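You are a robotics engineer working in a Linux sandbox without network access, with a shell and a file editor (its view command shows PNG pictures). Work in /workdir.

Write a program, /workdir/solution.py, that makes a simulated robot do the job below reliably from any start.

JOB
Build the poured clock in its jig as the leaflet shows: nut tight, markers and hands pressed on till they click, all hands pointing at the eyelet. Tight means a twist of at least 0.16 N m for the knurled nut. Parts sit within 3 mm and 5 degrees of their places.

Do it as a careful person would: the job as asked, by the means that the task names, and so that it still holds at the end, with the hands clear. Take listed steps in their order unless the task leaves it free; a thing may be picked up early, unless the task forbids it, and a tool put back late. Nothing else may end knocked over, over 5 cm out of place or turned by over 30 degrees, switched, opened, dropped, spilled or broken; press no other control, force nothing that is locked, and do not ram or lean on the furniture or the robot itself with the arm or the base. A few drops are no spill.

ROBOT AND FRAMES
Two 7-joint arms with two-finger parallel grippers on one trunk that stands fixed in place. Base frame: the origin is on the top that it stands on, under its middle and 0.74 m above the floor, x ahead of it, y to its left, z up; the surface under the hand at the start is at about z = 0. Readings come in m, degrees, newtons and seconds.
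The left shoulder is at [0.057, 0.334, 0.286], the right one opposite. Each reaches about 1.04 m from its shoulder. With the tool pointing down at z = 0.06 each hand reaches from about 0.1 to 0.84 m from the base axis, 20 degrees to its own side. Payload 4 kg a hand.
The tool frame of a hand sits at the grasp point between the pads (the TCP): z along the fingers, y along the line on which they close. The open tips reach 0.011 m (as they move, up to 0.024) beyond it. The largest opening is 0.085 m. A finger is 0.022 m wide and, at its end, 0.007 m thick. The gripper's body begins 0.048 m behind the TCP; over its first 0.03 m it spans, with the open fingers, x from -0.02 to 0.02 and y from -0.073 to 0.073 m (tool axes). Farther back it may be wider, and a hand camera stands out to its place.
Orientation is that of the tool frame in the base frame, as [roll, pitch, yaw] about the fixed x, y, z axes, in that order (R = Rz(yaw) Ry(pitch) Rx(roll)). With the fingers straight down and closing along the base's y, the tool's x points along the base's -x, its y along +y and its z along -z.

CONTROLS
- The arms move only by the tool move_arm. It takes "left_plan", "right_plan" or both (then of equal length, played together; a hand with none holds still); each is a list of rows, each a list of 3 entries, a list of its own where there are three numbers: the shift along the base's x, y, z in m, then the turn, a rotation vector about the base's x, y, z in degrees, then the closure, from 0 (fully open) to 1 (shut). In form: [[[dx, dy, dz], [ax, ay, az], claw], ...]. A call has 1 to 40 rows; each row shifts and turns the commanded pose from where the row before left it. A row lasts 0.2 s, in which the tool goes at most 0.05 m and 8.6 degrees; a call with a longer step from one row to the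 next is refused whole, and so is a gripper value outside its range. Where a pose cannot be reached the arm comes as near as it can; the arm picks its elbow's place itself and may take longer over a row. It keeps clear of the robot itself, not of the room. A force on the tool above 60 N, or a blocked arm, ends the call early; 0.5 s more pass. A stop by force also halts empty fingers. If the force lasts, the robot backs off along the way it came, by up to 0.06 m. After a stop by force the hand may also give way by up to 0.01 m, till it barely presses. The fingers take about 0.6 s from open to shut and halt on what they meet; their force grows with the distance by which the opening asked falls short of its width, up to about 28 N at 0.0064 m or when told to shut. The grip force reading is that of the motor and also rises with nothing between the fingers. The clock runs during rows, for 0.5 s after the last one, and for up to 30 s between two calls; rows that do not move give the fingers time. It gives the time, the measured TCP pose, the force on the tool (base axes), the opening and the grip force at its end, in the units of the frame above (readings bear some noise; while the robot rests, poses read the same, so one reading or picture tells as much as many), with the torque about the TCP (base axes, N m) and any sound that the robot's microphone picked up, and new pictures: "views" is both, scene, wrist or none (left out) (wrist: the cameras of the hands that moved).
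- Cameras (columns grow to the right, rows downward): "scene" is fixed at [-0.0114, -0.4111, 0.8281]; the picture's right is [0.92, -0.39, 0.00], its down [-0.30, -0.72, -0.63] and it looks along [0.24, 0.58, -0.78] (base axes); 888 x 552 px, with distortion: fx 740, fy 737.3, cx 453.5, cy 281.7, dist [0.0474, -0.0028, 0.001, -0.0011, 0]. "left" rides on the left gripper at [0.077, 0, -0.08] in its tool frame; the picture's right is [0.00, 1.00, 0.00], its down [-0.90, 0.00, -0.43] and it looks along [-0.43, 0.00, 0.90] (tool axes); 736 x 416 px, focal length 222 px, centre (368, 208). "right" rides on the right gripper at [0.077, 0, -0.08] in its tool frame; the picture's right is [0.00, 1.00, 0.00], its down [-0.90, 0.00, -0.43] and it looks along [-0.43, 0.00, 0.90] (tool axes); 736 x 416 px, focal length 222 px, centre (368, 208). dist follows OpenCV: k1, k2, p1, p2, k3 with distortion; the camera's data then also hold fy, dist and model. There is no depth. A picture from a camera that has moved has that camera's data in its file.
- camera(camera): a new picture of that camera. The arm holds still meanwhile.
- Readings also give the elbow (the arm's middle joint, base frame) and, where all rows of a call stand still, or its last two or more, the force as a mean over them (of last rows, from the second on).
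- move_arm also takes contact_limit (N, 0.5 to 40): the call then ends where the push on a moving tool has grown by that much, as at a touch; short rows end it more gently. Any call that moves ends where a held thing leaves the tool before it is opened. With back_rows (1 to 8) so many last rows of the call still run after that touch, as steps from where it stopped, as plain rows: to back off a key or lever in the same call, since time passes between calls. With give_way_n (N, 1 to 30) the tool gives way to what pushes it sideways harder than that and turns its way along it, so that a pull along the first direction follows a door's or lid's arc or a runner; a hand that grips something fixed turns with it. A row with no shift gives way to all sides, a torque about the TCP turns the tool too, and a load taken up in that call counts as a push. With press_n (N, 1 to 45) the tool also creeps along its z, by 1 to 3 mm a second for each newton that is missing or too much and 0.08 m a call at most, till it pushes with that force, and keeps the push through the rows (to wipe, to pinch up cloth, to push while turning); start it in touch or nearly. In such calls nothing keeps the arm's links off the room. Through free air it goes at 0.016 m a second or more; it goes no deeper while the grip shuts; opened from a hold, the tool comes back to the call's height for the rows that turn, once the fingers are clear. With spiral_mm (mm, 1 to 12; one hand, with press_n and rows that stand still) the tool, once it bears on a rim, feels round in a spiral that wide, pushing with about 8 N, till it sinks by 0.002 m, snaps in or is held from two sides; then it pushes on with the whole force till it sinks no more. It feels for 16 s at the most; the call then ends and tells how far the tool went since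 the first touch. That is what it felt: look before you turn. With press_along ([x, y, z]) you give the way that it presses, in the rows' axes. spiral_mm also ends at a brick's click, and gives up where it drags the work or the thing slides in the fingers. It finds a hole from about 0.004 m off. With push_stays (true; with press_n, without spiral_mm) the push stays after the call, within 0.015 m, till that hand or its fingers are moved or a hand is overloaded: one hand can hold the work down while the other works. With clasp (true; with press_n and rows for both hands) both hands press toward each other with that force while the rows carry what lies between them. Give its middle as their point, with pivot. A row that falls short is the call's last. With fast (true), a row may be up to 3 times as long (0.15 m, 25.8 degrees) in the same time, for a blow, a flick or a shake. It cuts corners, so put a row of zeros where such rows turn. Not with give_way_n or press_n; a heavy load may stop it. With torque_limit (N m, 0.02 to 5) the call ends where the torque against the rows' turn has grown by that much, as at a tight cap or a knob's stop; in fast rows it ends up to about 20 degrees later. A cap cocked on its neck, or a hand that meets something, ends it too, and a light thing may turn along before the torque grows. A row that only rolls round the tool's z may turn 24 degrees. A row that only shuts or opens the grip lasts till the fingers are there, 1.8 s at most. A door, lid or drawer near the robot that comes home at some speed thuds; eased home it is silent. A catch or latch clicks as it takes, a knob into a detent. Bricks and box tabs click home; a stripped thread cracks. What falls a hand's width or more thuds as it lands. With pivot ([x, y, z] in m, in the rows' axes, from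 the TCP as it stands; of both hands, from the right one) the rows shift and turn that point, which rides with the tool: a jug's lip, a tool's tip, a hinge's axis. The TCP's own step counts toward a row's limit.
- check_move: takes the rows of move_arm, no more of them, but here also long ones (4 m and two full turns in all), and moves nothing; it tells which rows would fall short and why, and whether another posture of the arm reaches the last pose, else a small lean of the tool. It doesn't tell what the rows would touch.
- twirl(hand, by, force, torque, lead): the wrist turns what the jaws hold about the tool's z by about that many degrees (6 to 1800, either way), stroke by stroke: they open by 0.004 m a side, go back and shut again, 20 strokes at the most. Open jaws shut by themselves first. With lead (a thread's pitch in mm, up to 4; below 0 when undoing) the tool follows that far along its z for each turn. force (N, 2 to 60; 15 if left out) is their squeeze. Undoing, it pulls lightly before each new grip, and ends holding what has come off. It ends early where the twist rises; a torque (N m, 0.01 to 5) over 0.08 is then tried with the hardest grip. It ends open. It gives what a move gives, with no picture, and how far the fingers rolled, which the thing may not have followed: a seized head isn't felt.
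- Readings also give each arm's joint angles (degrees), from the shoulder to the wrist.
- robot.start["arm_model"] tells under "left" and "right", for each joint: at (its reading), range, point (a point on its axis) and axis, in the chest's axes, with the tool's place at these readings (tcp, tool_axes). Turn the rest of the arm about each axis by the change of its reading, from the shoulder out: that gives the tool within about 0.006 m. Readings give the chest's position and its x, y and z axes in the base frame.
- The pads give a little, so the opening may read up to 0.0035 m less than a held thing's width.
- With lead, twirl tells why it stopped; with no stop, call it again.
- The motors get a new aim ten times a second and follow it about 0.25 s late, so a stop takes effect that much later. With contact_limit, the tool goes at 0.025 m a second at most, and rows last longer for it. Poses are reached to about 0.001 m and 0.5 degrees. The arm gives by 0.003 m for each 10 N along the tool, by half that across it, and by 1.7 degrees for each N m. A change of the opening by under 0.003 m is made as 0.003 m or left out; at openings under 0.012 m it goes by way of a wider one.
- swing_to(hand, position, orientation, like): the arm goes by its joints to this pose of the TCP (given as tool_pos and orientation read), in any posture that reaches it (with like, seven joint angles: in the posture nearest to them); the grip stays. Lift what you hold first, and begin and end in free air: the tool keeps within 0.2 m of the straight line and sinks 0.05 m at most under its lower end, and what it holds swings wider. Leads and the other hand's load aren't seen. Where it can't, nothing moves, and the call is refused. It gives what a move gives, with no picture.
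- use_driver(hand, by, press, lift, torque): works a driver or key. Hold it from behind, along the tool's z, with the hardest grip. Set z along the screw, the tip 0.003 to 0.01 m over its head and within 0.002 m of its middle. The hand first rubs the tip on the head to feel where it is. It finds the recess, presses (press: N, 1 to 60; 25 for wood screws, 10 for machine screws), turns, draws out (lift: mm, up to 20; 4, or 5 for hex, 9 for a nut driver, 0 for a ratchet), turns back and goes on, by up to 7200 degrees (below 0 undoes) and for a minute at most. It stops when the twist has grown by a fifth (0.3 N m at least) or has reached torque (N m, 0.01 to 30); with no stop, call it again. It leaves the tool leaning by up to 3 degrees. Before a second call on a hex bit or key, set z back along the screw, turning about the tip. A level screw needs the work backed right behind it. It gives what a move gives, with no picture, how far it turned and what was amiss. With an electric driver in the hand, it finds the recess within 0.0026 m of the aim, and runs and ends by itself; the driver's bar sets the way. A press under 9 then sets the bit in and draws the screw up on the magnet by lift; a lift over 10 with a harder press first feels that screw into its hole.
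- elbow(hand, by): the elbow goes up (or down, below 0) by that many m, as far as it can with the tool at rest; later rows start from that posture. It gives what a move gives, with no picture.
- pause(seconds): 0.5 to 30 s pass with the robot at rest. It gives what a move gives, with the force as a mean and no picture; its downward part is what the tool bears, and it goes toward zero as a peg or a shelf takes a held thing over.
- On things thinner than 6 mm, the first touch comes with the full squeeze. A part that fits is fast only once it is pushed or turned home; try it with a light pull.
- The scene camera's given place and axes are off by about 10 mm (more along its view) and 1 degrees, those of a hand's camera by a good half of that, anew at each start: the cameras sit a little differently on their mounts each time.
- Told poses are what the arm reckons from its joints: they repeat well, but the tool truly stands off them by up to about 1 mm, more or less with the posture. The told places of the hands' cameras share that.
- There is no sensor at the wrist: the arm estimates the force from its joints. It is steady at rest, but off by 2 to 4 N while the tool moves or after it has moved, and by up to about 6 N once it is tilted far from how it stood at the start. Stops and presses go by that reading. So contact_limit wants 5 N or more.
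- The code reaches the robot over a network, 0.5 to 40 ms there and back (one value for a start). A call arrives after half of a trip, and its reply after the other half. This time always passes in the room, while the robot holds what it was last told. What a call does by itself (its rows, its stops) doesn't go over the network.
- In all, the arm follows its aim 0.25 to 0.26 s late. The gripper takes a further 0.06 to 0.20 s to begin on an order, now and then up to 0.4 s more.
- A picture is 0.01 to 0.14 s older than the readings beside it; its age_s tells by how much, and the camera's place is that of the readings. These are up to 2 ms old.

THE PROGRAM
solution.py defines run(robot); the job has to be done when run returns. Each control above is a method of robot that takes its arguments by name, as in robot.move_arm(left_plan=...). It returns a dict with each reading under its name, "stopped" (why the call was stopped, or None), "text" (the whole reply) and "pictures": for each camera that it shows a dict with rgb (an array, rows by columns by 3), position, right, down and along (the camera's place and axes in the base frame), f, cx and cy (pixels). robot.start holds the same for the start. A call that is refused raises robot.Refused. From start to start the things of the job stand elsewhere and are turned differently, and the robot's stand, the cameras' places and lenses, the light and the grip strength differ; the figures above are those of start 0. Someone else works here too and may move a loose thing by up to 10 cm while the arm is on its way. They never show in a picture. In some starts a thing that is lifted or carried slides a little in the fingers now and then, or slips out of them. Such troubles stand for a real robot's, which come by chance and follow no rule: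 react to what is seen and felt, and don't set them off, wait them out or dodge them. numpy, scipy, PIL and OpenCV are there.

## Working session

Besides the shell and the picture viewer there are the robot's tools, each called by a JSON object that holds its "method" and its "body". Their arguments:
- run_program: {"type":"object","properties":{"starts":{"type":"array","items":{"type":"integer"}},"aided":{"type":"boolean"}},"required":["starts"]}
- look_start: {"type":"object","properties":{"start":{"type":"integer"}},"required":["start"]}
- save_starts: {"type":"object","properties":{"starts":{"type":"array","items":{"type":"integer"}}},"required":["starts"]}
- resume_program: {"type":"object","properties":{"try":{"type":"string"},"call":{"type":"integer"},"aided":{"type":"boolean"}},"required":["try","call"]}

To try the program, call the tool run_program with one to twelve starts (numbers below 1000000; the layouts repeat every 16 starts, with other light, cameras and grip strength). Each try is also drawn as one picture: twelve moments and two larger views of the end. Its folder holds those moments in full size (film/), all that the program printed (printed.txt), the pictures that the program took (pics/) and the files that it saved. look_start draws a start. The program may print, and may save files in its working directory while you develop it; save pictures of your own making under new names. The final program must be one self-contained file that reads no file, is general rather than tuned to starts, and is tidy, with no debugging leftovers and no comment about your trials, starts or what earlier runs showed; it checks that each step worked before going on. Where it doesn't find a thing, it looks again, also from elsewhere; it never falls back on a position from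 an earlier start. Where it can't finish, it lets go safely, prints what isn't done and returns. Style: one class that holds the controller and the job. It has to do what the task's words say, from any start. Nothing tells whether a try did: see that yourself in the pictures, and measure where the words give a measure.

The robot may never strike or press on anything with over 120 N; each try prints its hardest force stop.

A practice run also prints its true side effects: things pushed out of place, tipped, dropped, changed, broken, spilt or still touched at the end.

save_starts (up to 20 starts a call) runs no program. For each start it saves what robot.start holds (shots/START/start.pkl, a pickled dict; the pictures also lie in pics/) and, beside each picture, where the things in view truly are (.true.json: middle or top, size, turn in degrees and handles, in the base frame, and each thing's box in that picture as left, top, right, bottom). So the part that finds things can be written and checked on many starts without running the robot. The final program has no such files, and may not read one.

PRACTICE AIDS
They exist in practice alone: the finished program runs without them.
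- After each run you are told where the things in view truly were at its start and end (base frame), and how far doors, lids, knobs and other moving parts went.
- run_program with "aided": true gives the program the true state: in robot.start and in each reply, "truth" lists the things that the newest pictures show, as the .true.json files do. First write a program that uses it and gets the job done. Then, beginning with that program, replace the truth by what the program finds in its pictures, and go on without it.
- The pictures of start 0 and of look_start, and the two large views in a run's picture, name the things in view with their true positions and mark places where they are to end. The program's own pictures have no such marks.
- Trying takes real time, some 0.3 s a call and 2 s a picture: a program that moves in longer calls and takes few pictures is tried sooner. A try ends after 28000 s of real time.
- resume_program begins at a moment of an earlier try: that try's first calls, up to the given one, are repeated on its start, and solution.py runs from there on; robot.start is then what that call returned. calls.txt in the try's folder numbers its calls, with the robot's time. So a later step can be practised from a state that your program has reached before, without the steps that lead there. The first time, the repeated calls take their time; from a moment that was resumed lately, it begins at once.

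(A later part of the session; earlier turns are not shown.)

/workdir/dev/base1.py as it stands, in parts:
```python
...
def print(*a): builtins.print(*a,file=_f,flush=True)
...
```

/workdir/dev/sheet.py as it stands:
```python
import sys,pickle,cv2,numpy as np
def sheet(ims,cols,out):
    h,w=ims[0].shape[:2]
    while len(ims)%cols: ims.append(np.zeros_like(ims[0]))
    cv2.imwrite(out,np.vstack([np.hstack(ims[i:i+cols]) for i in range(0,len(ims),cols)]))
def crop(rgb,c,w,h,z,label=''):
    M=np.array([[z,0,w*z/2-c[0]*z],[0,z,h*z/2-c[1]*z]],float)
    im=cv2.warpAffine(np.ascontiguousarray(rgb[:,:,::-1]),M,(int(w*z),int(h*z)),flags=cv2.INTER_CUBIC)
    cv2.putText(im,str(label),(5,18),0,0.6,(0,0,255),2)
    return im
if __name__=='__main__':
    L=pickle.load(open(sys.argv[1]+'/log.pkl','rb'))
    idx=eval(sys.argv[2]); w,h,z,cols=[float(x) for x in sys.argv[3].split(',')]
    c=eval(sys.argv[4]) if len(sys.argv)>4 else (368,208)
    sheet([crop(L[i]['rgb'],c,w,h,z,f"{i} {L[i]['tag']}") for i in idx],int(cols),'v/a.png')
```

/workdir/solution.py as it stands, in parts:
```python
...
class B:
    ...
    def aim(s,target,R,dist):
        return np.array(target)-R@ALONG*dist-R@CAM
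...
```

```bash
cd /workdir && cat runs/015_start0/dbg.txt | cut -c1-400
```

```text
roll -170 {} [315.  100.1  80.4] 74.0 0.0329 0.1 -0.03 None
   nut [(-63.0, [0.055, 0.063])]
roll -40 {} [314.9  99.6  80.3] 114.0 0.0233 28.1 0.08 None
   nut [(-23.0, [0.055, 0.063])]
[0.14, 0.09, 0.08, 0.1, -0.01, 0.01, 0.01, -0.01, 0.0, -0.07, 0.01, 0.05, 0.02, 0.02, -0.02, 0.01, 0.04, 0.13, 0.13, 0.17, 0.11, 0.07, 0.08, 0.13, 0.13, 0.11, 0.1, 0.1, 0.02, 0.08, 0.17, 0.26, 0.26, 0.34, 0.29, 0.29]
[ 0.1   0.   -0.    0.01  0.12  0.1   0.11  0.13  0.3 ]
   nut [(-109.0, [0.054, 0.062])]
roll -100 {} [315.1  99.7  80.5] 106.0 0.0229 28.1 0.0 None
   nut [(-16.0, [0.055, 0.063])]
[0.07, 0.1, 0.01, 0.06, 0.02, 0.01, 0.01, 0.04, -0.02, 0.01, -0.1, -0.07, 0.03, -0.04, -0.03, 0.04, 0.03, 0.1, 0.1, 0.17, 0.15, 0.1, 0.17, 0.16, 0.18, 0.17, 0.14, 0.25, 0.22, 0.25, 0.23, 0.21, 0.21, 0.2, 0.2, 0.15]
[ 0.06  0.02 -0.04  0.    0.1   0.15  0.18  0.23  0.19]
   nut [(-109.0, [0.054, 0.062])]
roll -100 {} [315.3  99.6  80.1] 98.0 0.0229 27.5 0.0 None
   nut [(-24.0, [0.055, 0.063])]
roll 130 {'torque_limit': 0.12} [315.   99.7  79.9] 39.2 0.0226 28.2 -0.11 stopped in row 6 (right hand): the torque grew by the amount asked; the commanded pose is 
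   nut [(-82.0, [0.055, 0.063])]
roll -100 {} [315.   99.8  80.2] 139.3 0.0226 27.4 -0.08 None
roll 130 {'torque_limit': 0.16} [315.5  99.8  79.9] 32.7 0.0226 28.0 -0.11 stopped in row 11 (right hand): the torque grew by the amount asked; the commanded pose is
   nut [(-87.0, [0.055, 0.063])]
roll -100 {} [314.9 100.4  80.1] 132.9 0.0226 27.6 -0.04 None
roll 130 {'torque_limit': 0.2} [315.6  99.9  79.6] 23.9 0.0226 27.5 -0.09 stopped in row 11 (right hand): the torque grew by the amount asked; the commanded pose is
   nut [(-97.0, [0.054, 0.062])]
roll -100 {} [314.8 100.3  80. ] 124.2 0.0226 27.8 0.05 None
roll 130 {'torque_limit': 0.24} [315.7 100.   79.6] 10.3 0.0229 27.5 0.01 stopped in row 11 (right hand): the torque grew by the amount asked; the commanded pose is
   nut [(-107.0, [0.054, 0.062])]
roll -100 {} [315.5 100.3  80. ] 110.5 0.0229 27.7 -0.02 None
roll 130 {'torque_limit': 0.3} [315.9 100.   79.3] -19.4 0.0226 27.5 0.13 None
   nut [(-110.0, [0.054, 0.062])]
roll -100 {} [315.3 100.4  79.6] 80.5 0.0229 27.1 -0.11 None
roll -60 {} [315.7 100.2  79.6] 140.8 0.0329 0.0 0.07 None
roll 200 {} [315.3 100.5  80. ] -59.4 0.0229 27.8 0.09 None
   nut [(-122.0, [0.055, 0.063])]
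roll -200 {} [315.9 100.   79.4] 140.7 0.0329 0.0 0.06 None
roll 200 {} [315.4 100.3  80.5] -59.7 0.0233 27.7 0.07 None
   nut [(-129.0, [0.054, 0.062])]
roll -150 {} [316.4 100.8  80. ] 90.6 0.0333 0.0 0.03 None
roll -90 {} [316.5 100.   80.6] -179.7 0.0233 27.6 -0.14 None
   nut [(-128.0, [0.054, 0.062])]
116 twirl r [314.8 100.3  79.9] e [-0.2  0.3  1.7] w 0.0348 F [-0.2, -1.5, 0.6] T [0.31, -0.01, -0.07] ['fingers rolled: 12.0', 'strokes: 2', 'stopped: the twist at the wrist rose to the torque asked for']
   nut [(-128.0, [0.054, 0.062])]
118 twirl r [315.  100.6  79.2] e [0.  0.6 1. ] w 0.0348 F [-1.2, -0.5, -0.3] T [0.08, -0.13, 0.02] ['fingers rolled: 360.0', 'strokes: 3']
   nut [(-130.0, [0.054, 0.062])]
```

```bash
cd /workdir
python - <<'EOF'
import pickle,numpy as np
d=pickle.load(open('shots/0/start.pkl','rb'))
print(d.keys())
m=d['arm_model']
print(m.keys())
for h in ('left','right'):
    print(h,{k:v for k,v in m[h].items() if k!='joints'})
    for j in m[h]['joints']: print(j)
print({k:(v if k!='rgb' else 0) for k,v in d['pictures']['left'].items()})
EOF
cat dev/ba.py; python -c "import cv2,scipy;print(cv2.__version__,scipy.__version__)"
```

```text
dict_keys(['stopped', 'text', 'time', 'left_tool_pos', 'left_orientation', 'left_ft_force', 'left_wrist_torque', 'left_grip_width', 'left_gripper_force', 'left_joint angles', 'left_elbow', 'right_tool_pos', 'right_orientation', 'right_ft_force', 'right_wrist_torque', 'right_grip_width', 'right_gripper_force', 'right_joint angles', 'right_elbow', 'chest position', 'chest axes', 'pictures', 'arm_model'])
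dict_keys(['left', 'right'])
left {'at': [-36.93, 28.72, -84.58, 93.49, 28.73, 84.39, 129.94], 'range': [[-175.0, 175.0], [-126.0, 126.0], [-175.0, 175.0], [2.0, 145.0], [-175.0, 175.0], [-117.0, 117.0], [-175.0, 175.0]], 'point': [[0.06, 0.33, -0.1283], [0.0568, 0.3343, 0.0], [0.1337, 0.4001, 0.1845], [0.2105, 0.457, 0.3721], [0.3397, 0.2943, 0.3546], [0.4073, 0.2135, 0.3441], [0.4071, 0.2135, 0.1767]], 'axis': [[0.0, 0.0, -1.0], [-0.6009, 0.7993, 0.0], [0.3841, 0.2887, 0.877], [0.6412, 0.6001, -0.4784], [0.6397, -0.7623, -0.0987], [0.766, 0.6429, 0.0], [-0.0006, 0.0007, -1.0]], 'slides': [False, False, False, False, False, False, False], 'tcp': [0.407, 0.2136, 0.0346], 'tool_axes': [[-1.0, -0.0012, 0.0006], [-0.0012, 1.0, 0.0007], [-0.0006, 0.0007, -1.0]]}
import pickle,cv2,numpy as np,sys
from scipy.spatial.transform import Rotation as Rot
from scipy.optimize import least_squares
from scipy.sparse import lil_matrix
np.set_printoptions(precision=3,suppress=True,linewidth=160)
def camR(p):
    M=np.array([p['right'],p['down'],p['along']],float).T
    return Rot.from_matrix(M).as_matrix()
def toolpose(p,h):
    return np.array(p['st'][h+'_tool_pos']),Rot.from_euler('xyz',p['st'][h+'_orientation'],degrees=True).as_matrix()
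def tracks(P):
    sift=cv2.SIFT_create(contrastThreshold=0.02,enable_precise_upscale=True)
    mask=np.full((416,736),255,np.uint8)
    cv2.fillPoly(mask,[np.array([[0,416],[0,390],[100,305],[200,280],[245,225],[295,225],[295,300],[270,365],[460,365],[430,300],[430,225],[480,225],[530,280],[630,305],[736,390],[736,416]])],0)
    F=[sift.detectAndCompute(cv2.cvtColor(p['rgb'],cv2.COLOR_RGB2GRAY),mask) for p in P]
    uv=[np.array([k.pt for k in f[0]])+0.5 for f in F]
    rays=[np.c_[(u-[368,208])/221.5,np.ones(len(u))]@camR(p).T for u,p in zip(uv,P)]
    rays=[r/np.linalg.norm(r,axis=1)[:,None] for r in rays]
    par={}
    def find(a):
        while par.setdefault(a,a)!=a: a=par[a]
        return a
    bf=cv2.BFMatcher()
    for i in range(len(P)):
        for j in range(i):
            for m,n in bf.knnMatch(F[i][1],F[j][1],k=2):
                if m.distance<0.7*n.distance and F[i][0][m.queryIdx].size<12:
                    a,b=rays[i][m.queryIdx],rays[j][m.trainIdx]; c=np.cross(a,b); d=P[j]['position']-P[i]['position']
                    if abs(c@d)<0.012*np.linalg.norm(c)+0.0005: par[find((i,m.queryIdx))]=find((j,m.trainIdx))
    G={}
    for a in list(par): G.setdefault(find(a),[]).append(a)
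    obs=[];X=[]
    for g in G.values():
        if len(g)<3 or len({a for a,b in g})<len(g): continue
        A=0;b=0
        for i,k in g:
            M=np.eye(3)-np.outer(rays[i][k],rays[i][k]);A=A+M;b=b+M@P[i]['position']
        if np.linalg.eigvalsh(A)[0]<0.03: continue
        x=np.linalg.solve(A,b)
        if not -0.03<x[2]<0.3: continue
        for i,k in g: obs.append((i,len(X),*uv[i][k]))
        X.append(x)
    return np.array(obs),np.array(X)
def solve(P,freef=False,sp=0.0004,sr=0.001):
    obs,X=tracks(P); n=len(P)
    Rc=np.array([camR(p) for p in P]); pc=np.array([p['position'] for p in P])
    x=np.r_[np.zeros(8),np.zeros(6*n),X.ravel()]
    def cams(x):
        e=x[8:8+6*n].reshape(n,6)
        R=Rot.from_rotvec(e[:,3:]).as_matrix()@Rc@Rot.from_rotvec(x[3:6]).as_matrix()
        return R,pc+Rc@x[:3]+e[:,:3]
    for it in range(3):
        ci=obs[:,0].astype(int);pi=obs[:,1].astype(int)
        def rp(x):
            R,p=cams(x);Y=x[8+6*n:].reshape(-1,3)
            q=np.einsum('nji,nj->ni',R[ci],Y[pi]-p[ci]); u=q[:,:2]/q[:,2:]
            return u*(1+x[7]*(u**2).sum(1))[:,None]*221.5*(1+x[6])+[368,208]-obs[:,2:]
        def res(x):
            r=rp(x)/0.2
            if it==0: r=r/5
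            m=np.linalg.norm(r,axis=1,keepdims=True); r=r*np.sqrt(np.log1p(m*m/2)*2)/(m+1e-9)
            return np.r_[r.ravel(),(x[8:8+6*n].reshape(n,6)/([sp]*3+[sr]*3)).ravel(),x[6:8]*(1 if freef else 1e6)]
        for k in range(25):
            r=res(x); m=len(obs); J=lil_matrix((len(r),len(x)))
            import scipy.sparse as S
            rows=[];cols=[];vals=[]
            def add(idx,colof):
                d=np.zeros(len(x));d[idx]=1e-7;v=((res(x+d)-r)/1e-7)[:2*m]
                rows.append(np.arange(2*m));cols.append(np.repeat(colof,2));vals.append(v)
            for a in range(8): add([a],np.full(m,a))
            for a in range(6): add(8+a+6*np.arange(n),8+a+6*ci)
            for a in range(3): add(8+6*n+a+3*np.arange(len(X)),8+6*n+a+3*pi)
            rows.append(2*m+np.arange(6*n));cols.append(8+np.arange(6*n));vals.append(np.tile(1/np.array([sp]*3+[sr]*3),n))
            rows.append(2*m+6*n+np.arange(2));cols.append([6,7]);vals.append([1 if freef else 1e6]*2)
            J=S.csr_matrix((np.concatenate(vals),(np.concatenate(rows),np.concatenate(cols))),shape=(len(r),len(x)))
            H=J.T@J; from scipy.sparse.linalg import spsolve
            lam=1e-7
            while lam<1e3:
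                dx=spsolve((H+S.diags(H.diagonal()*lam+1e-3)).tocsc(),-J.T@r)
                if (res(x+dx)**2).sum()<(r**2).sum(): x=x+dx;break
                lam*=30
        e=np.linalg.norm(rp(x),axis=1); keep=e<(3 if it==0 else 0.9)
        cnt=np.bincount(pi[keep],minlength=len(X)); obs=obs[keep&(cnt[pi]>=2)]
    print('obs',len(obs),'med px',np.median(e),'t mm',x[:3]*1000,'rot deg',np.degrees(x[3:6]),'f,k1',x[6:8])
    return x[:8],x[8:8+6*n].reshape(n,6),cams(x),x[8+6*n:].reshape(-1,3)
if __name__=='__main__':
    L=pickle.load(open('runs/005_start0/log.pkl','rb')); L4=pickle.load(open('runs/004_start0/log.pkl','rb'))
    out={}
    for h,P in (('left',L[:12]+L4[:15]),('right',L[21:32]+L4[15:])):
        p,R=toolpose(P[0],h); print(R.T@(P[0]['position']-p),R.T@camR(P[0]))
        solve(P,True)
        x,e,c,X=solve(P); print(np.c_[e[:,:3]*1000,np.degrees(e[:,3:])][::2]); 
        print('table z',np.median(X[abs(X[:,2])<0.004,2]),'face z',np.median(X[abs(X[:,2]-0.051)<0.003,2]))
        out[h]=(x,P,c)
    pickle.dump(out,open('dev/ba0.pkl','wb'))
4.12.0 1.16.1Traceback (most recent call last):
  File "<stdin>", line 8, in <module>
KeyError: 'joints'
```

```bash
cd /workdir && python dev/sheet.py runs/005_start0 "[0,3,22,26]" 736,416,1,2
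```

```text
(no output)
```

View /workdir/v/a.png

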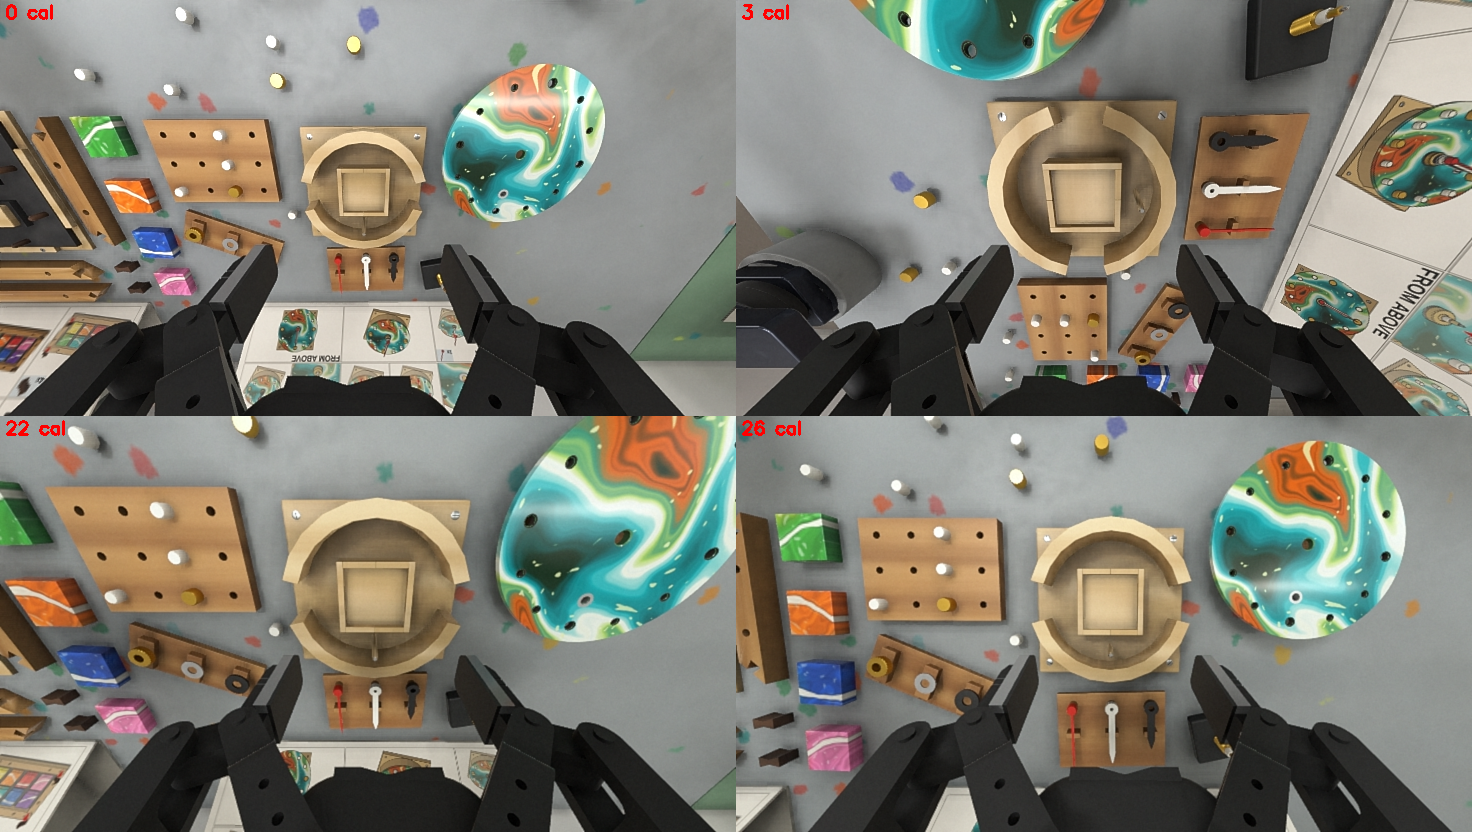

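```bash
cd /workdir && df -h . | tail -1 && mkdir -p src && cat > src/a_head.py <<'EOF'
"""Builds the poured clock in its jig. Lengths are in mm and angles in degrees throughout."""
from types import SimpleNamespace

import cv2
import numpy as np
from scipy import ndimage
from scipy.optimize import least_squares
from scipy.spatial.transform import Rotation

HANDS = ("left", "right")
SIDE = {"left": 1, "right": -1}
OTHER = {"left": "right", "right": "left"}
UP = np.array([0.0, 0.0, 1.0])
FULL_OPENING = 85.0
TRAVEL_Z = 170.0


# ---------------------------------------------------------------- geometry

def rot(axis, angle):
    return Rotation.from_euler(axis, angle, degrees=True).as_matrix()


def frame(position, axes=np.eye(3)):
    pose = np.eye(4)
    pose[:3, :3], pose[:3, 3] = axes, position
    return pose


def shifted(pose, by):
    return frame(pose[:3, 3] + by, pose[:3, :3])


def at_height(pose, z):
    return shifted(pose, UP * (z - pose[2, 3]))


def apply(pose, points):
    return np.asarray(points, float) @ pose[:3, :3].T + pose[:3, 3]


def unit(vectors):
    return vectors / (np.linalg.norm(vectors, axis=-1, keepdims=True) + 1e-12)


def wrap(angle, period=360.0):
    return (angle + period / 2) % period - period / 2


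def bearing(vector):
    return np.degrees(np.arctan2(vector[1], vector[0]))


def toward(angle):
    return np.array([np.cos(np.radians(angle)), np.sin(np.radians(angle)), 0.0])


def apart(a, b):
    """Distance between two places, seen from above."""
    return float(np.hypot(a[0] - b[0], a[1] - b[1]))


def tool_axes(heading, lean=0.0):
    """Fingers down, the camera looking along the heading; a lean points the fingers that way too."""
    return rot("z", heading) @ rot("y", -lean) @ np.diag([-1.0, 1.0, -1.0])


def fingertip(opening):
    """How far the tips reach beyond the TCP."""
    return 10.8 + 0.955 * (np.sqrt(57.12 ** 2 - (opening / 2 - 4.9) ** 2) - 43.0)


def arm_from(model, chest):
    """The arm as a shoulder, an elbow and a wrist, from the robot's own description."""
    points, axes = np.array(model["point"]) * 1000, np.array(model["axis"])

    def span(first, last, along):
        return abs((last - first) @ axes[along])

    angles = np.array(model["at"]) * [-1, 1, 1, 1, 1, 1, 1]
    chain = np.linalg.multi_dot([rot(axis, angle) for axis, angle in zip("zyzyzyz", angles)])
    return SimpleNamespace(shoulder=chest + [*points[0, :2], points[1, 2]], upper=span(points[1], points[3], 2),
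                           fore=span(points[3], points[5], 4),
                           hand=span(points[5], np.array(model["tcp"]) * 1000, 6),
                           flange=chain.T @ np.array(model["tool_axes"]).T, limits=np.array(model["range"]))


def postures(arm, pose):
    """The joint angles that reach a pose, each with a cost that grows near limits and singularities."""
    reach = pose[:3, 3] - arm.hand * pose[:3, 2] - arm.shoulder
    distance = np.linalg.norm(reach)
    bend = (distance ** 2 - arm.upper ** 2 - arm.fore ** 2) / (2 * arm.upper * arm.fore)
    if not np.cos(np.radians(arm.limits[3, 1] - 2)) < bend < np.cos(np.radians(22)):
        return []
    elbow = np.degrees(np.arccos(bend))
    opening = np.degrees(np.arctan2(arm.fore * np.sin(np.radians(elbow)), arm.upper + arm.fore * bend))
    upright = rot("z", bearing(reach)) @ rot("y", np.degrees(np.arccos(reach[2] / distance)) - opening)
    found = []
    for swivel in (0, 25, -25, 50, -50):
        upper = Rotation.from_rotvec(unit(reach) * swivel, degrees=True).as_matrix() @ upright
        wrist = (upper @ rot("y", elbow)).T @ pose[:3, :3] @ arm.flange.T
        first, second = ([bearing(m[:, 2]), np.degrees(np.arccos(np.clip(m[2, 2], -1, 1))), bearing(m[2] * [-1, 1, 1])]
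                         for m in (upper, wrist))
        for flip in (0, 1):
            joints = wrap(np.array([-first[0], first[1], first[2], elbow, second[0] + 180 * flip,
                                    second[1] * (1 - 2 * flip), second[2] + 180 * flip]))
            margin = np.minimum(joints - arm.limits[:, 0], arm.limits[:, 1] - joints)
            if margin.min() > 2:
                tight = np.maximum(0, 1 - margin / [40, 20, 40, 8, 50, 20, 70]) ** 2
                cost = (2 * tight.sum() + max(0, 1 - abs(joints[5]) / 30) * 2 + max(0, 1 - elbow / 45)
                        + (swivel / 60) ** 2 + (joints[4] / 150) ** 2)
                found.append((cost, joints))
    return sorted(found, key=lambda item: item[0])
EOF
cat > dev/harness.py <<'EOF'


# ======== DEV HARNESS
import pickle as _pk, time as _tm, traceback as _tb
np.set_printoptions(precision=1, suppress=True, linewidth=200)
_F = open('dbg.txt', 'w')
def dbg(*a): print(*a, file=_F, flush=True)
class Spy:
    def __init__(s, robot):
        s.r = robot; s.start = robot.start; s.Refused = robot.Refused; s.n = 0; s.st = robot.start; s.pics = []; s.truth = robot.start.get('truth'); s.t0 = _tm.time()
    def __getattr__(s, name):
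        def call(**kw):
            s.n += 1
            try: r = getattr(s.r, name)(**kw)
            except s.Refused as e:
                dbg('#%d' % s.n, name, 'REFUSED', str(e)[:200]); raise
            if 'time' in r: s.st = r
            if r.get('truth'): s.truth = r['truth']
            if name == 'camera':
                h = kw['camera']; p = {k: v for k, v in r['pictures'][h].items() if k != 'rgb'}
                p.update(n=s.n, hand=h, truth=r.get('truth'), st={k: v for k, v in s.st.items() if k not in ('pictures', 'text', 'truth', 'arm_model')})
                s.pics.append(p); dbg('#%d cam %s' % (s.n, h[0]))
            elif name == 'check_move':
                if 'every row' not in r['text']: dbg('#%d check' % s.n, r['text'][:230].replace('\n', ' | '))
            else:
                hs = [h for h in HANDS if h + '_plan' in kw or kw.get('hand') == h]
                ex = [l[:110] for l in r['text'].split('\n') if not l.startswith(('time', 'left', 'right', 'chest'))]
                opt = {k: v for k, v in kw.items() if not k.endswith('_plan') and k not in ('hand', 'position', 'orientation', 'like')}
                dbg('#%d t%.0f' % (s.n, r['time']), name[:5], *['%s %s %s w%.1f F%s q%s' % (h[0], np.array(r[h + '_tool_pos']) * 1000, np.round(r[h + '_orientation']).astype(int), r[h + '_grip_width'] * 1000, np.array(r[h + '_ft_force']), np.round(r[h + '_joint angles']).astype(int)) for h in hs], opt or '', ex or '')
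            return r
        return call
    def save(s):
        _pk.dump(s.pics, open('log.pkl', 'wb')); dbg('REAL %.0f s, cpu %.0f s, %d pics' % (_tm.time() - s.t0, _tm.process_time(), len(s.pics)))
def run(robot):
    spy = Spy(robot)
    try: dev_main(spy)
    except Exception:
        dbg(_tb.format_exc()); print(_tb.format_exc()[-600:])
    spy.save()
EOF
python - <<'EOF'
import pickle,numpy as np
exec(open('/workdir/src/a_head.py').read())
np.set_printoptions(precision=1,suppress=True,linewidth=200)
for s in (0,5):
  d=pickle.load(open(f'/workdir/shots/{s}/start.pkl','rb'))
  for h in HANDS:
    arm=arm_from(d['arm_model'][h],np.array(d['chest position'])*1000)
    print(arm.shoulder,arm.upper,arm.fore,arm.hand,arm.flange.ravel(),d['arm_model'][h]['at'])
    P=frame(np.array(d[h+'_tool_pos'])*1000,rot('xyz',d[h+'_orientation']))
    for c,q in postures(arm,P)[:3]: print('  ',round(c,2),q)
import time;t=time.time()
for i in range(100): postures(arm,P)
print((time.time()-t)*10,'ms')
EOF
```

```text
/dev/vda        252G  1.8G   80G   3% /
[ 60.  329.9 285.8] 420.79136 314.27661 309.50025 [-1. -0.  0.  0. -1. -0.  0. -0.  1.] [-36.93, 28.72, -84.58, 93.49, 28.73, 84.39, 129.94]
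   0.7 [-36.7  18.7 -73.8  95.1  18.2  80.  140.4]
   0.86 [-39.7  34.2 -96.2  95.1  33.9  89.2 121.7]
   1.3 [ 18.5   8.2   0.   95.1  -0.   76.7 161.4]
[  60.  -330.1  285.8] 420.80315 314.43465 309.50015 [-1.  0.  0. -0. -1. -0.  0. -0.  1.] [-8.21, 17.91, -45.59, 80.85, 12.69, 86.46, 143.24]
   0.61 [  17.9   20.4   61.7   81.9  -18.    88.2 -137.2]
   0.85 [  25.5   33.9   89.4   81.9  -34.1   96.4 -120.6]
   1.04 [ -24.4   12.8    0.    81.9   -0.1   85.3 -155.6]
[ 59.9 329.6 285.8] 420.7401 314.42406 309.50036 [-1.  0. -0. -0. -1. -0. -0. -0.  1.] [23.79, 23.45, -16.29, 66.46, 6.4, 90.98, 141.31]
   0.47 [  7.7  27.1 -45.7  66.9  19.   93.3 131. ]
   0.7 [ 33.6  22.4   0.   66.9  -0.1  90.8 146.4]
   0.88 [ -2.8  37.3 -76.8  66.9  36.8 100.7 117.1]
[  59.9 -330.4  285.8] 420.85929 314.41896 309.50066 [-1.  0. -0. -0. -1.  0. -0.  0.  1.] [16.39, 21.48, 54.94, 80.07, -17.36, 87.3, -142.62]
   0.76 [-15.4  23.2 -54.5  78.7  18.7  87.6 142.3]
   0.94 [-25.   35.7 -84.1  78.7  35.7  95.9 126.4]
   1.24 [ 19.9  16.8   0.   78.7   0.   84.7 160.1]
0.5792522430419922 ms
```

```bash
cd /workdir && cat > dev/survey0.py <<'EOF'
class ClockBuilder:
    def __init__(self, robot):
        self.robot = robot
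        self.state = robot.start
        chest = np.array(robot.start["chest position"]) * 1000
        self.arms = {hand: arm_from(robot.start["arm_model"][hand], chest) for hand in HANDS}
        self.aim = {hand: self.pose(hand) for hand in HANDS}
        self.opening = {hand: FULL_OPENING for hand in HANDS}

    def pose(self, hand):
        return frame(np.array(self.state[hand + "_tool_pos"]) * 1000, rot("xyz", self.state[hand + "_orientation"]))

    def rows(self, hand, goal, count):
        start = self.aim[hand]
        shift = (goal[:3, 3] - start[:3, 3]) / 1000 / count
        turn = Rotation.from_matrix(goal[:3, :3] @ start[:3, :3].T).as_rotvec(degrees=True) / count
        return [[shift.tolist(), turn.tolist(), 1 - self.opening[hand] / FULL_OPENING]] * count

    def move(self, hand, goal, step=45, **options):
        start = self.aim[hand]
        count = int(np.ceil(max(1, np.linalg.norm(goal[:3, 3] - start[:3, 3]) / step, np.degrees(Rotation.from_matrix(goal[:3, :3] @ start[:3, :3].T).magnitude()) / 8)))
        self.state = self.robot.move_arm(**{hand + "_plan": self.rows(hand, goal, count)}, **options)
        self.aim[hand] = goal if np.linalg.norm(self.pose(hand)[:3, 3] - goal[:3, 3]) < 2 else self.pose(hand)

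    def swing(self, hand, goal):
        for _, joints in postures(self.arms[hand], goal)[:3]:
            try:
                self.state = self.robot.swing_to(hand=hand, position=(goal[:3, 3] / 1000).tolist(), like=joints.tolist(),
                    orientation=Rotation.from_matrix(goal[:3, :3]).as_euler("xyz", degrees=True).tolist())
            except self.robot.Refused:
                continue
            self.aim[hand] = goal
            return True
        dbg('no swing', goal[:3, 3])
        return False

SURVEY = {"left": [(330, 330, 250, 20, 0), (330, 90, 250, 30, 0), (300, -50, 220, 90, 20), (300, 150, 250, 90, -20), (260, 0, 250, 180, 0), (380, 130, 200, 180, -20), (330, 230, 250, 180, 15), (300, 60, 230, -110, 0), (330, 300, 250, -120, 0)],
          "right": [(330, -20, 250, -30, 0), (330, -260, 250, -30, 0), (300, -300, 250, -90, 0), (300, -50, 220, -90, 20), (330, -400, 250, 180, 0), (380, -130, 200, 180, -20), (230, -190, 250, 180, 15), (240, 40, 250, 180, 0), (300, -100, 230, 110, -20), (300, -360, 250, 110, 0)]}
def dev_main(robot):
    b = ClockBuilder(robot)
    park = {h: frame([330, 480 * SIDE[h], 260], tool_axes(180)) for h in HANDS}
    b.swing("right", park["right"])
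    for h in HANDS:
        for x, y, z, heading, lean in SURVEY[h]:
            R = tool_axes(heading, lean)
            if b.swing(h, frame(np.array([x, y, z]) - R @ [77, 0, -80], R)): robot.camera(camera=h)
        b.swing(h, park[h])
EOF
cat src/a_head.py dev/survey0.py dev/harness.py > solution.py
```

```text
(no output)
```

{"method": "run_program", "body": {"starts": [8], "aided": true}}

```text
start 8: the program ran to its end; ended at 154 s after 44 calls; force stops 0; side effects: none; picture: runs/016_start8/film.png
truly, at the start (base frame, m): clock movement middle [0.489, 0.139, 0.027], turned 41.0 degrees; poured clock face middle [0.301, 0.261, 0.048], turned -119.0 degrees; rubber washer middle [0.443, -0.119, 0.018], turned -70.0 degrees; steel washer middle [0.461, -0.168, 0.017], turned -70.0 degrees; large hour marker middle [0.074, -0.09, 0.008], turned 80.0 degrees; small hour marker middle [0.12, -0.071, 0.008], turned -82.0 degrees; small hour marker middle [0.323, -0.203, 0.016], turned -87.0 degrees; large hour marker middle [0.156, -0.332, 0.008], turned 148.0 degrees; small hour marker middle [0.32, -0.127, 0.016], turned -87.0 degrees; small hour marker middle [0.282, -0.166, 0.016], turned -93.0 degrees; large hour marker middle [0.106, -0.169, 0.008], turned 142.0 degrees; small hour marker middle [0.375, -0.265, 0.008], turned -64.0 degrees; small hour marker middle [0.17, -0.074, 0.008], turned 70.0 degrees; large hour marker middle [0.368, -0.162, 0.008], turned 146.0 degrees; small hour marker middle [0.243, -0.305, 0.007], turned 156.0 degrees; small hour marker middle [0.064, -0.145, 0.008], turned -167.0 degrees
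truly, at the end (base frame, m): clock movement middle [0.489, 0.139, 0.027], turned 41.0 degrees; poured clock face middle [0.301, 0.261, 0.048], turned -119.0 degrees; rubber washer middle [0.443, -0.119, 0.018], turned -70.0 degrees; steel washer middle [0.461, -0.168, 0.017], turned -70.0 degrees; large hour marker middle [0.074, -0.09, 0.008], turned 80.0 degrees; small hour marker middle [0.12, -0.071, 0.008], turned -82.0 degrees; small hour marker middle [0.323, -0.203, 0.016], turned -87.0 degrees; large hour marker middle [0.156, -0.332, 0.008], turned 148.0 degrees; small hour marker middle [0.32, -0.127, 0.016], turned -87.0 degrees; small hour marker middle [0.282, -0.166, 0.016], turned -93.0 degrees; large hour marker middle [0.106, -0.169, 0.008], turned 142.0 degrees; small hour marker middle [0.375, -0.265, 0.008], turned -64.0 degrees; small hour marker middle [0.17, -0.074, 0.008], turned 70.0 degrees; large hour marker middle [0.368, -0.162, 0.008], turned 146.0 degrees; small hour marker middle [0.243, -0.305, 0.007], turned 156.0 degrees; small hour marker middle [0.064, -0.145, 0.008], turned -167.0 degrees
```

```bash
cd /workdir && grep -v cam runs/016_start8/dbg.txt | cut -c1-220; ls runs/016_start8/pics | head -4; du -sh runs/016_start8
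```

```text
#1 t6 swing r [ 330.4 -479.7  259.7] [180   0   0] w85.2 F[-0.9  1.3 -0.6] q[-34   4  -5 112   1  64  28]  
#2 t9 swing l [401.9 356.8 169.4] [-180    0 -160] w85.2 F[ 0.  -1.  -0.5] q[-48  27 -59 116  29  53 134]  
#4 t13 swing l [396.9 128.2 170.2] [ 180    0 -150] w85.2 F[-0.1  1.6 -0.8] q[ 29  21  -3 108   1  51 118]  
#6 t19 swing l [299.7  50.3 170.6] [180  20 -90] w85.2 F[ 1.1 -0.7 -1.9] q[58 29 -1 98 11 70 26]  
#8 t24 swing l [299.8 194.6 148.2] [-180  -20  -90] w85.2 F[-1.2 -0.4 -0.9] q[  7   9   0 137 -35  36 112]  
#10 t34 swing l [182.6  -0.  169.5] [180   0   0] w85.2 F[ 1.2  1.6 -1. ] q[ 70  16   1 116  -1  48 -68]  
#12 t39 swing l [335.  130.2  98.5] [180 -20   0] w85.2 F[-0.5  0.8  0.9] q[  11   30  -50  137   78   40 -125]  
#14 t45 swing l [234.9 230.2 192.5] [-180   15    0] w85.2 F[-0.3 -0.8 -2.3] q[ 19   6  -2 127  -6  62 -18]  
#16 t50 swing l [274.1 -12.3 150. ] [180   0  70] w85.2 F[-0.4  0.  -1.6] q[  91   29   47  109  -26   53 -101]  
#18 t53 swing l [291.7 233.2 169.8] [-180    0   60] w85.2 F[-0.1 -3.   1.5] q[ 24   4   2 132   0  44 -82]  
#20 t60 swing l [330.  480.5 259.9] [180   0   0] w85.2 F[ 1.4 -2.  -0.5] q[-27   3   2 112   0  64  30]  
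#21 t69 swing r [396.9 -58.8 170.1] [180   0 150] w85.2 F[-0.3  2.  -0.5] q[  -2   45  -70  100 -135  -68 -110]  
#23 t80 swing r [ 396.5 -298.4  169.5] [-180    0  150] w85.2 F[-1.2  1.6 -1. ] q[  58   67  113  120  -58   97 -142]  
#25 swing_to REFUSED it found no way there; nothing moved
#26 t90 swing r [ 299.9 -376.7  170. ] [-180    0   90] w85.2 F[-0.5  0.5  0.5] q[ 98 -37  80 134  42  61  46]  
#28 t97 swing r [ 300.1 -149.5  171.2] [180  20  90] w85.2 F[-0.1  1.4 -1.1] q[  8  34 -60 112  38  75   3]  
#30 t102 swing r [ 253.1 -399.8  169.7] [-180    0    0] w85.2 F[-0.6  1.1  0.4] q[ -92   37 -104  136   41   62  -39]  
#32 t111 swing r [ 335.1 -130.1   98.8] [-180  -20    0] w85.2 F[ 0.7  0.4 -1.1] q[  50   20    1  138 -120  -16   74]  
#34 t117 swing r [ 134.7 -189.7  192.7] [180  15   0] w85.2 F[-1.   1.7 -0.1] q[107  56 127 137 -31  97  40]  
#36 swing_to REFUSED it found no way there; nothing moved
#37 swing_to REFUSED it found no way there; nothing moved
#38 t130 swing r [162.9  39.7 169.6] [-180    0    0] w85.2 F[ 1.5  1.6 -2. ] q[  29   38  -69  109 -139  -62   64]  
#40 t140 swing r [284.8 -57.6 128.2] [180 -20 -70] w85.2 F[-1.8  0.1 -0.5] q[ 21  53 -73 107  55  86 175]  
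#42 t150 swing r [ 273.7 -287.7  170.1] [180   0 -70] w85.2 F[-1.2  1.7  0.7] q[-106  -52  -63  135  -45   79   -4]  
#44 t154 swing r [ 330.1 -480.3  259.4] [-180    0    0] w85.2 F[-0.8  1.1  1.6] q[-34   4  -6 112   0  64  29]  
REAL 109 s, cpu 1 s, 19 pics
000_left.json
000_left.png
000_right.json
000_right.png
15M	runs/016_start8
```

```bash
cd /workdir && python - <<'EOF'
import pickle,numpy as np
exec(open('/workdir/src/a_head.py').read())
np.set_printoptions(precision=0,suppress=True,linewidth=200)
for s in range(16):
  d=pickle.load(open(f'/workdir/shots/{s}/start.pkl','rb'))
  print(s,np.array(d['pictures']['scene']['position'])*1000,end='; ')
arm=arm_from(d['arm_model']['right'],np.array(d['chest position'])*1000)
print()
for x,y,z,heading,lean in [(330, -20, 250, -30, 0), (330, -260, 250, -30, 0), (300, -300, 250, -90, 0), (300, -50, 220, -90, 20), (330, -400, 250, 180, 0), (380, -130, 200, 180, -20), (230, -190, 250, 180, 15), (240, 40, 250, 180, 0), (300, -100, 230, 110, -20), (300, -360, 250, 110, 0)]:
    R = tool_axes(heading, lean); print([ (round(c,1),q) for c,q in postures(arm,frame(np.array([x, y, z]) - R @ [77, 0, -80], R))[:2]].__repr__().replace('array','').replace('np.float64',''))
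EOF
```

```text
0 [ -11. -411.  828.]; 1 [-32.  76. 992.]; 2 [  28. -781.  344.]; 3 [ 110. -848.  383.]; 4 [-176. -338.  820.]; 5 [  71. -978.  419.]; 6 [   5. -965.  410.]; 7 [  79. -670.  632.]; 8 [  87. -281. 1008.]; 9 [-212. -427.  817.]; 10 [-72.  84. 973.]; 11 [  20.  -40. 1046.]; 12 [  72. -863.  492.]; 13 [  28. -796.  313.]; 14 [  43. -252.  990.]; 15 [  84. -704.  402.]; 
[((0.0), ([ -39.,   25.,    0.,  101.,   -0.,   54., -111.])), ((0.2), ([ -8.,  32.,  47., 101., -27.,  59., -86.]))]
[((0.2), ([  41.,   25.,   62.,  118.,  -27.,   53., -114.])), ((0.6), ([  -5.,   15.,    0.,  118.,   -0.,   47., -145.]))]
[((0.0), ([  11.,    4.,    0.,  132.,   -0.,   44., -101.])), ((0.2), ([ 82.,  19.,  88., 132., -26.,  50., -68.]))]
[((0.0), ([-50.,  20.,   0., 113., -14.,  62., -32.])), ((0.2), ([-88.,  29., -53., 113.,   7.,  61., -58.]))]
[((0.2), ([107.,  18., 104., 138., -24.,  49.,  14.])), ((0.2), ([ -67.,   18., -104.,  138.,   24.,   49.,  -54.]))]
[((0.6), ([ -9.,  29.,  54., 138., -77.,  41., 126.])), ((0.7), ([ -9.,  29.,  54., 138., 103., -41., -54.]))]
[((0.2), ([ 48.,  18., 107., 136.,  -5.,  57.,  64.])), ((0.2), ([-132.,   18., -107.,  136.,   25.,   67.,    8.]))]
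[((0.0), ([-74.,  20.,   0., 110.,   0.,  50.,  74.])), ((0.2), ([-36.,  28.,  53., 110., -27.,  56., 102.]))]
[((0.2), ([-93.,  36., -43., 109.,   8.,  55., 117.])), ((0.6), ([-63.,  29.,   0., 109., -17.,  57., 144.]))]
[((0.0), ([-11.,   0.,   0., 136.,  -0.,  44.,  81.])), ((0.2), ([-93.,  19., -98., 136.,  25.,  49.,  47.]))]
```

View /workdir/runs/016_start8/film.png

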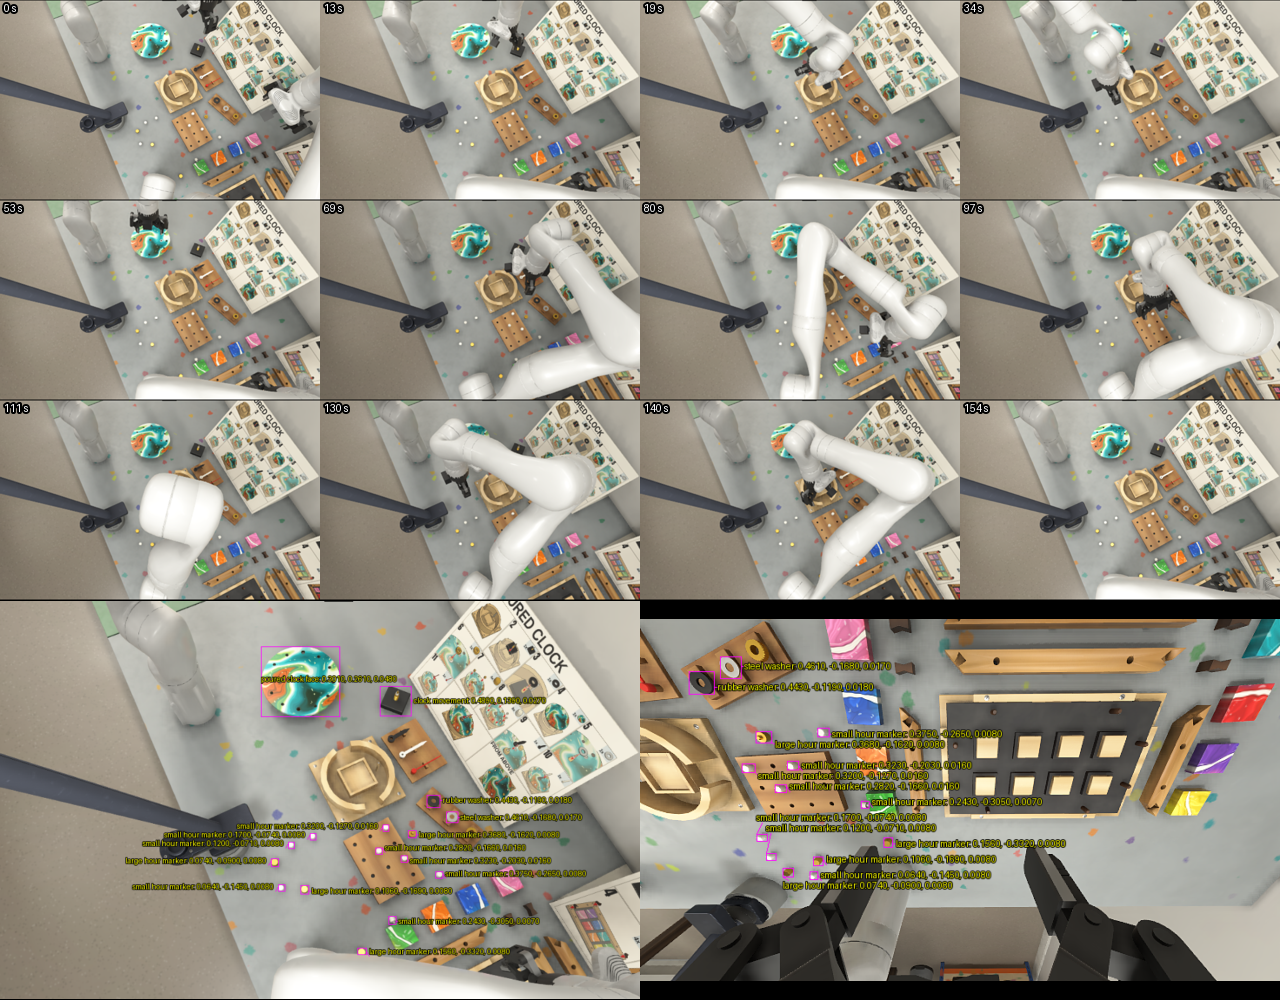

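```bash
cd /workdir && python - <<'EOF'
s=open('src/a_head.py').read()
s=s.replace('''    angles = np.array(model["at"]) * [-1, 1, 1, 1, 1, 1, 1]
    chain = np.linalg.multi_dot([rot(axis, angle) for axis, angle in zip("zyzyzyz", angles)])
''','''    chain, signs = np.eye(3), []
    for name, axis, angle in zip("zyzyzyz", axes, model["at"]):
        signs.append(np.sign(chain[:, "xyz".index(name)] @ axis))
        chain = chain @ rot(name, signs[-1] * angle)
''')
s=s.replace('''hand=span(points[5], np.array(model["tcp"]) * 1000, 6),''','''hand=span(points[5], np.array(model["tcp"]) * 1000, 6), signs=np.array(signs),''')
s=s.replace('''joints = wrap(np.array([-first[0], first[1], first[2], elbow, second[0] + 180 * flip,
                                    second[1] * (1 - 2 * flip), second[2] + 180 * flip]))''','''joints = wrap(arm.signs * [*first, elbow, second[0] + 180 * flip, second[1] * (1 - 2 * flip),
                                       second[2] + 180 * flip])''')
open('src/a_head.py','w').write(s)
import pickle,numpy as np
exec(s)
np.set_printoptions(precision=1,suppress=True,linewidth=200)
d=pickle.load(open(f'/workdir/shots/0/start.pkl','rb'))
for h in HANDS:
    arm=arm_from(d['arm_model'][h],np.array(d['chest position'])*1000)
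    print(arm.signs,arm.flange.ravel(),d['arm_model'][h]['at'])
    P=frame(np.array(d[h+'_tool_pos'])*1000,rot('xyz',d[h+'_orientation']))
    for c,q in postures(arm,P)[:4]: print('  ',round(c,2),q)
EOF
cat > dev/survey1.py <<'EOF'
def dev_main(robot):
    b = ClockBuilder(robot)
    L,R_='left','right'
    def chk(l,r):
        kw={}
        for h,g in (('left',l),('right',r)):
            kw[h+'_plan']=b.rows(h,g if g is not None else b.aim[h],1)
        dbg(robot.check_move(**kw)['text'][:300])
    # head-on
    b.opening={'left':5,'right':24}
    c=np.array([400.,0,220])
    Rl=tool_axes(-90,90)@rot('z',180); Rr=tool_axes(90,90)@rot('z',180)
    dbg(Rl,Rr)
    dbg(postures(b.arms[L],frame(c+[0,60,0],Rl))[:2],postures(b.arms[R_],frame(c-[0,60,0],Rr))[:2])
    b.swing(R_,frame([330,-480,260],tool_axes(180)))
    b.swing(L,frame(c+[0,24.3,0],Rl)); b.swing(R_,frame(c-[0,120,0],Rr))
    b.move(L,b.aim[L]); b.move(R_,b.aim[R_])
    for gap in (40,20,10,6,3,1):
        dbg('gap',gap); chk(None,frame(c-[0,24.3+gap,0],Rr))
    b.move(R_,frame(c-[0,24.3+30,0],Rr)); robot.camera(camera=R_); robot.camera(camera=L)
    b.move(R_,frame(c-[0,24.3+3,0],Rr),step=10); robot.camera(camera=R_)
    b.move(R_,frame(c-[0,124,0],Rr))
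    # right angle: the right hand comes from above onto the side of the left pads
    p=c+[0,5,11+24.3]
    b.swing(R_,frame(p+[0,-20,100],tool_axes(90)))
    for gap in (40,20,10,6,3,1):
        dbg('gap',gap); chk(None,frame(p+[0,0,gap],tool_axes(90)))
    b.move(R_,frame(p+[0,0,30],tool_axes(90))); robot.camera(camera=R_)
    b.move(R_,frame(p+[0,0,3],tool_axes(90)),step=10); robot.camera(camera=R_); robot.camera(camera=L)
EOF
sed '/^SURVEY/,$d' dev/survey0.py | cat src/a_head.py - dev/survey1.py dev/harness.py > solution.py
```

```text
[-1.  1.  1.  1.  1.  1.  1.] [-1. -0.  0.  0. -1. -0.  0. -0.  1.] [-36.93, 28.72, -84.58, 93.49, 28.73, 84.39, 129.94]
   0.7 [-36.7  18.7 -73.8  95.1  18.2  80.  140.4]
   0.86 [-39.7  34.2 -96.2  95.1  33.9  89.2 121.7]
   1.3 [ 18.5   8.2   0.   95.1  -0.   76.7 161.4]
   1.93 [  76.7   34.2   96.2   95.1  -33.9   89.2 -158.9]
[ 1.  1. -1.  1. -1.  1. -1.] [-1. -0.  0.  0. -1.  0.  0.  0.  1.] [-8.21, 17.91, -45.59, 80.85, 12.69, 86.46, 143.24]
   0.61 [-17.9  20.4 -61.7  81.9  17.9  88.1 137.2]
   0.84 [-25.5  33.9 -89.4  81.9  34.1  96.3 120.5]
   1.04 [ 24.4  12.8   0.   81.9  -0.   85.2 155.6]
   1.99 [ 74.4  33.9  89.4  81.9 145.9 -96.3  10.6]
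```

{"method": "run_program", "body": {"starts": [0], "aided": true}}

```text
start 0: the program ran to its end; ended at 43 s after 29 calls; force stops 0; side effects: none; picture: runs/017_start0/film.png
truly, at the start (base frame, m): clock movement middle [0.476, 0.229, 0.027], turned 13.0 degrees; poured clock face middle [0.26, 0.285, 0.048], turned -99.0 degrees; rubber washer middle [0.43, -0.066, 0.018], turned -113.0 degrees; steel washer middle [0.409, -0.113, 0.017], turned -113.0 degrees; large hour marker middle [0.147, 0.091, 0.008], turned 172.0 degrees; small hour marker middle [0.28, -0.081, 0.016], turned -90.0 degrees; small hour marker middle [0.191, -0.129, 0.008], turned -71.0 degrees; large hour marker middle [0.182, 0.0, 0.008], turned 153.0 degrees; small hour marker middle [0.359, -0.009, 0.008], turned 158.0 degrees; small hour marker middle [0.242, -0.081, 0.016], turned -90.0 degrees; large hour marker middle [0.092, -0.01, 0.008], turned -142.0 degrees; small hour marker middle [0.318, -0.157, 0.016], turned -90.0 degrees; small hour marker middle [0.145, 0.001, 0.008], turned 3.0 degrees; large hour marker middle [0.318, -0.081, 0.016], turned -90.0 degrees; small hour marker middle [0.121, -0.09, 0.008], turned -78.0 degrees; knurled nut middle [0.388, -0.161, 0.02], turned -113.0 degrees
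truly, at the end (base frame, m): clock movement middle [0.476, 0.229, 0.027], turned 13.0 degrees; poured clock face middle [0.26, 0.285, 0.048], turned -99.0 degrees; rubber washer middle [0.43, -0.066, 0.018], turned -113.0 degrees; steel washer middle [0.409, -0.113, 0.017], turned -113.0 degrees; large hour marker middle [0.147, 0.091, 0.008], turned 172.0 degrees; small hour marker middle [0.28, -0.081, 0.016], turned -90.0 degrees; small hour marker middle [0.191, -0.129, 0.008], turned -71.0 degrees; large hour marker middle [0.182, 0.0, 0.008], turned 153.0 degrees; small hour marker middle [0.359, -0.009, 0.008], turned 158.0 degrees; small hour marker middle [0.242, -0.081, 0.016], turned -90.0 degrees; large hour marker middle [0.092, -0.01, 0.008], turned -142.0 degrees; small hour marker middle [0.318, -0.157, 0.016], turned -90.0 degrees; small hour marker middle [0.145, 0.001, 0.008], turned 3.0 degrees; large hour marker middle [0.318, -0.081, 0.016], turned -90.0 degrees; small hour marker middle [0.121, -0.09, 0.008], turned -78.0 degrees; small hour marker middle [0.175, -0.225, 0.008], turned -42.0 degrees
solution.py:216: UserWarning: Gimbal lock detected. Setting third angle to zero since it is not possible to uniquely determine all angles.
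  try: dev_main(spy)
```

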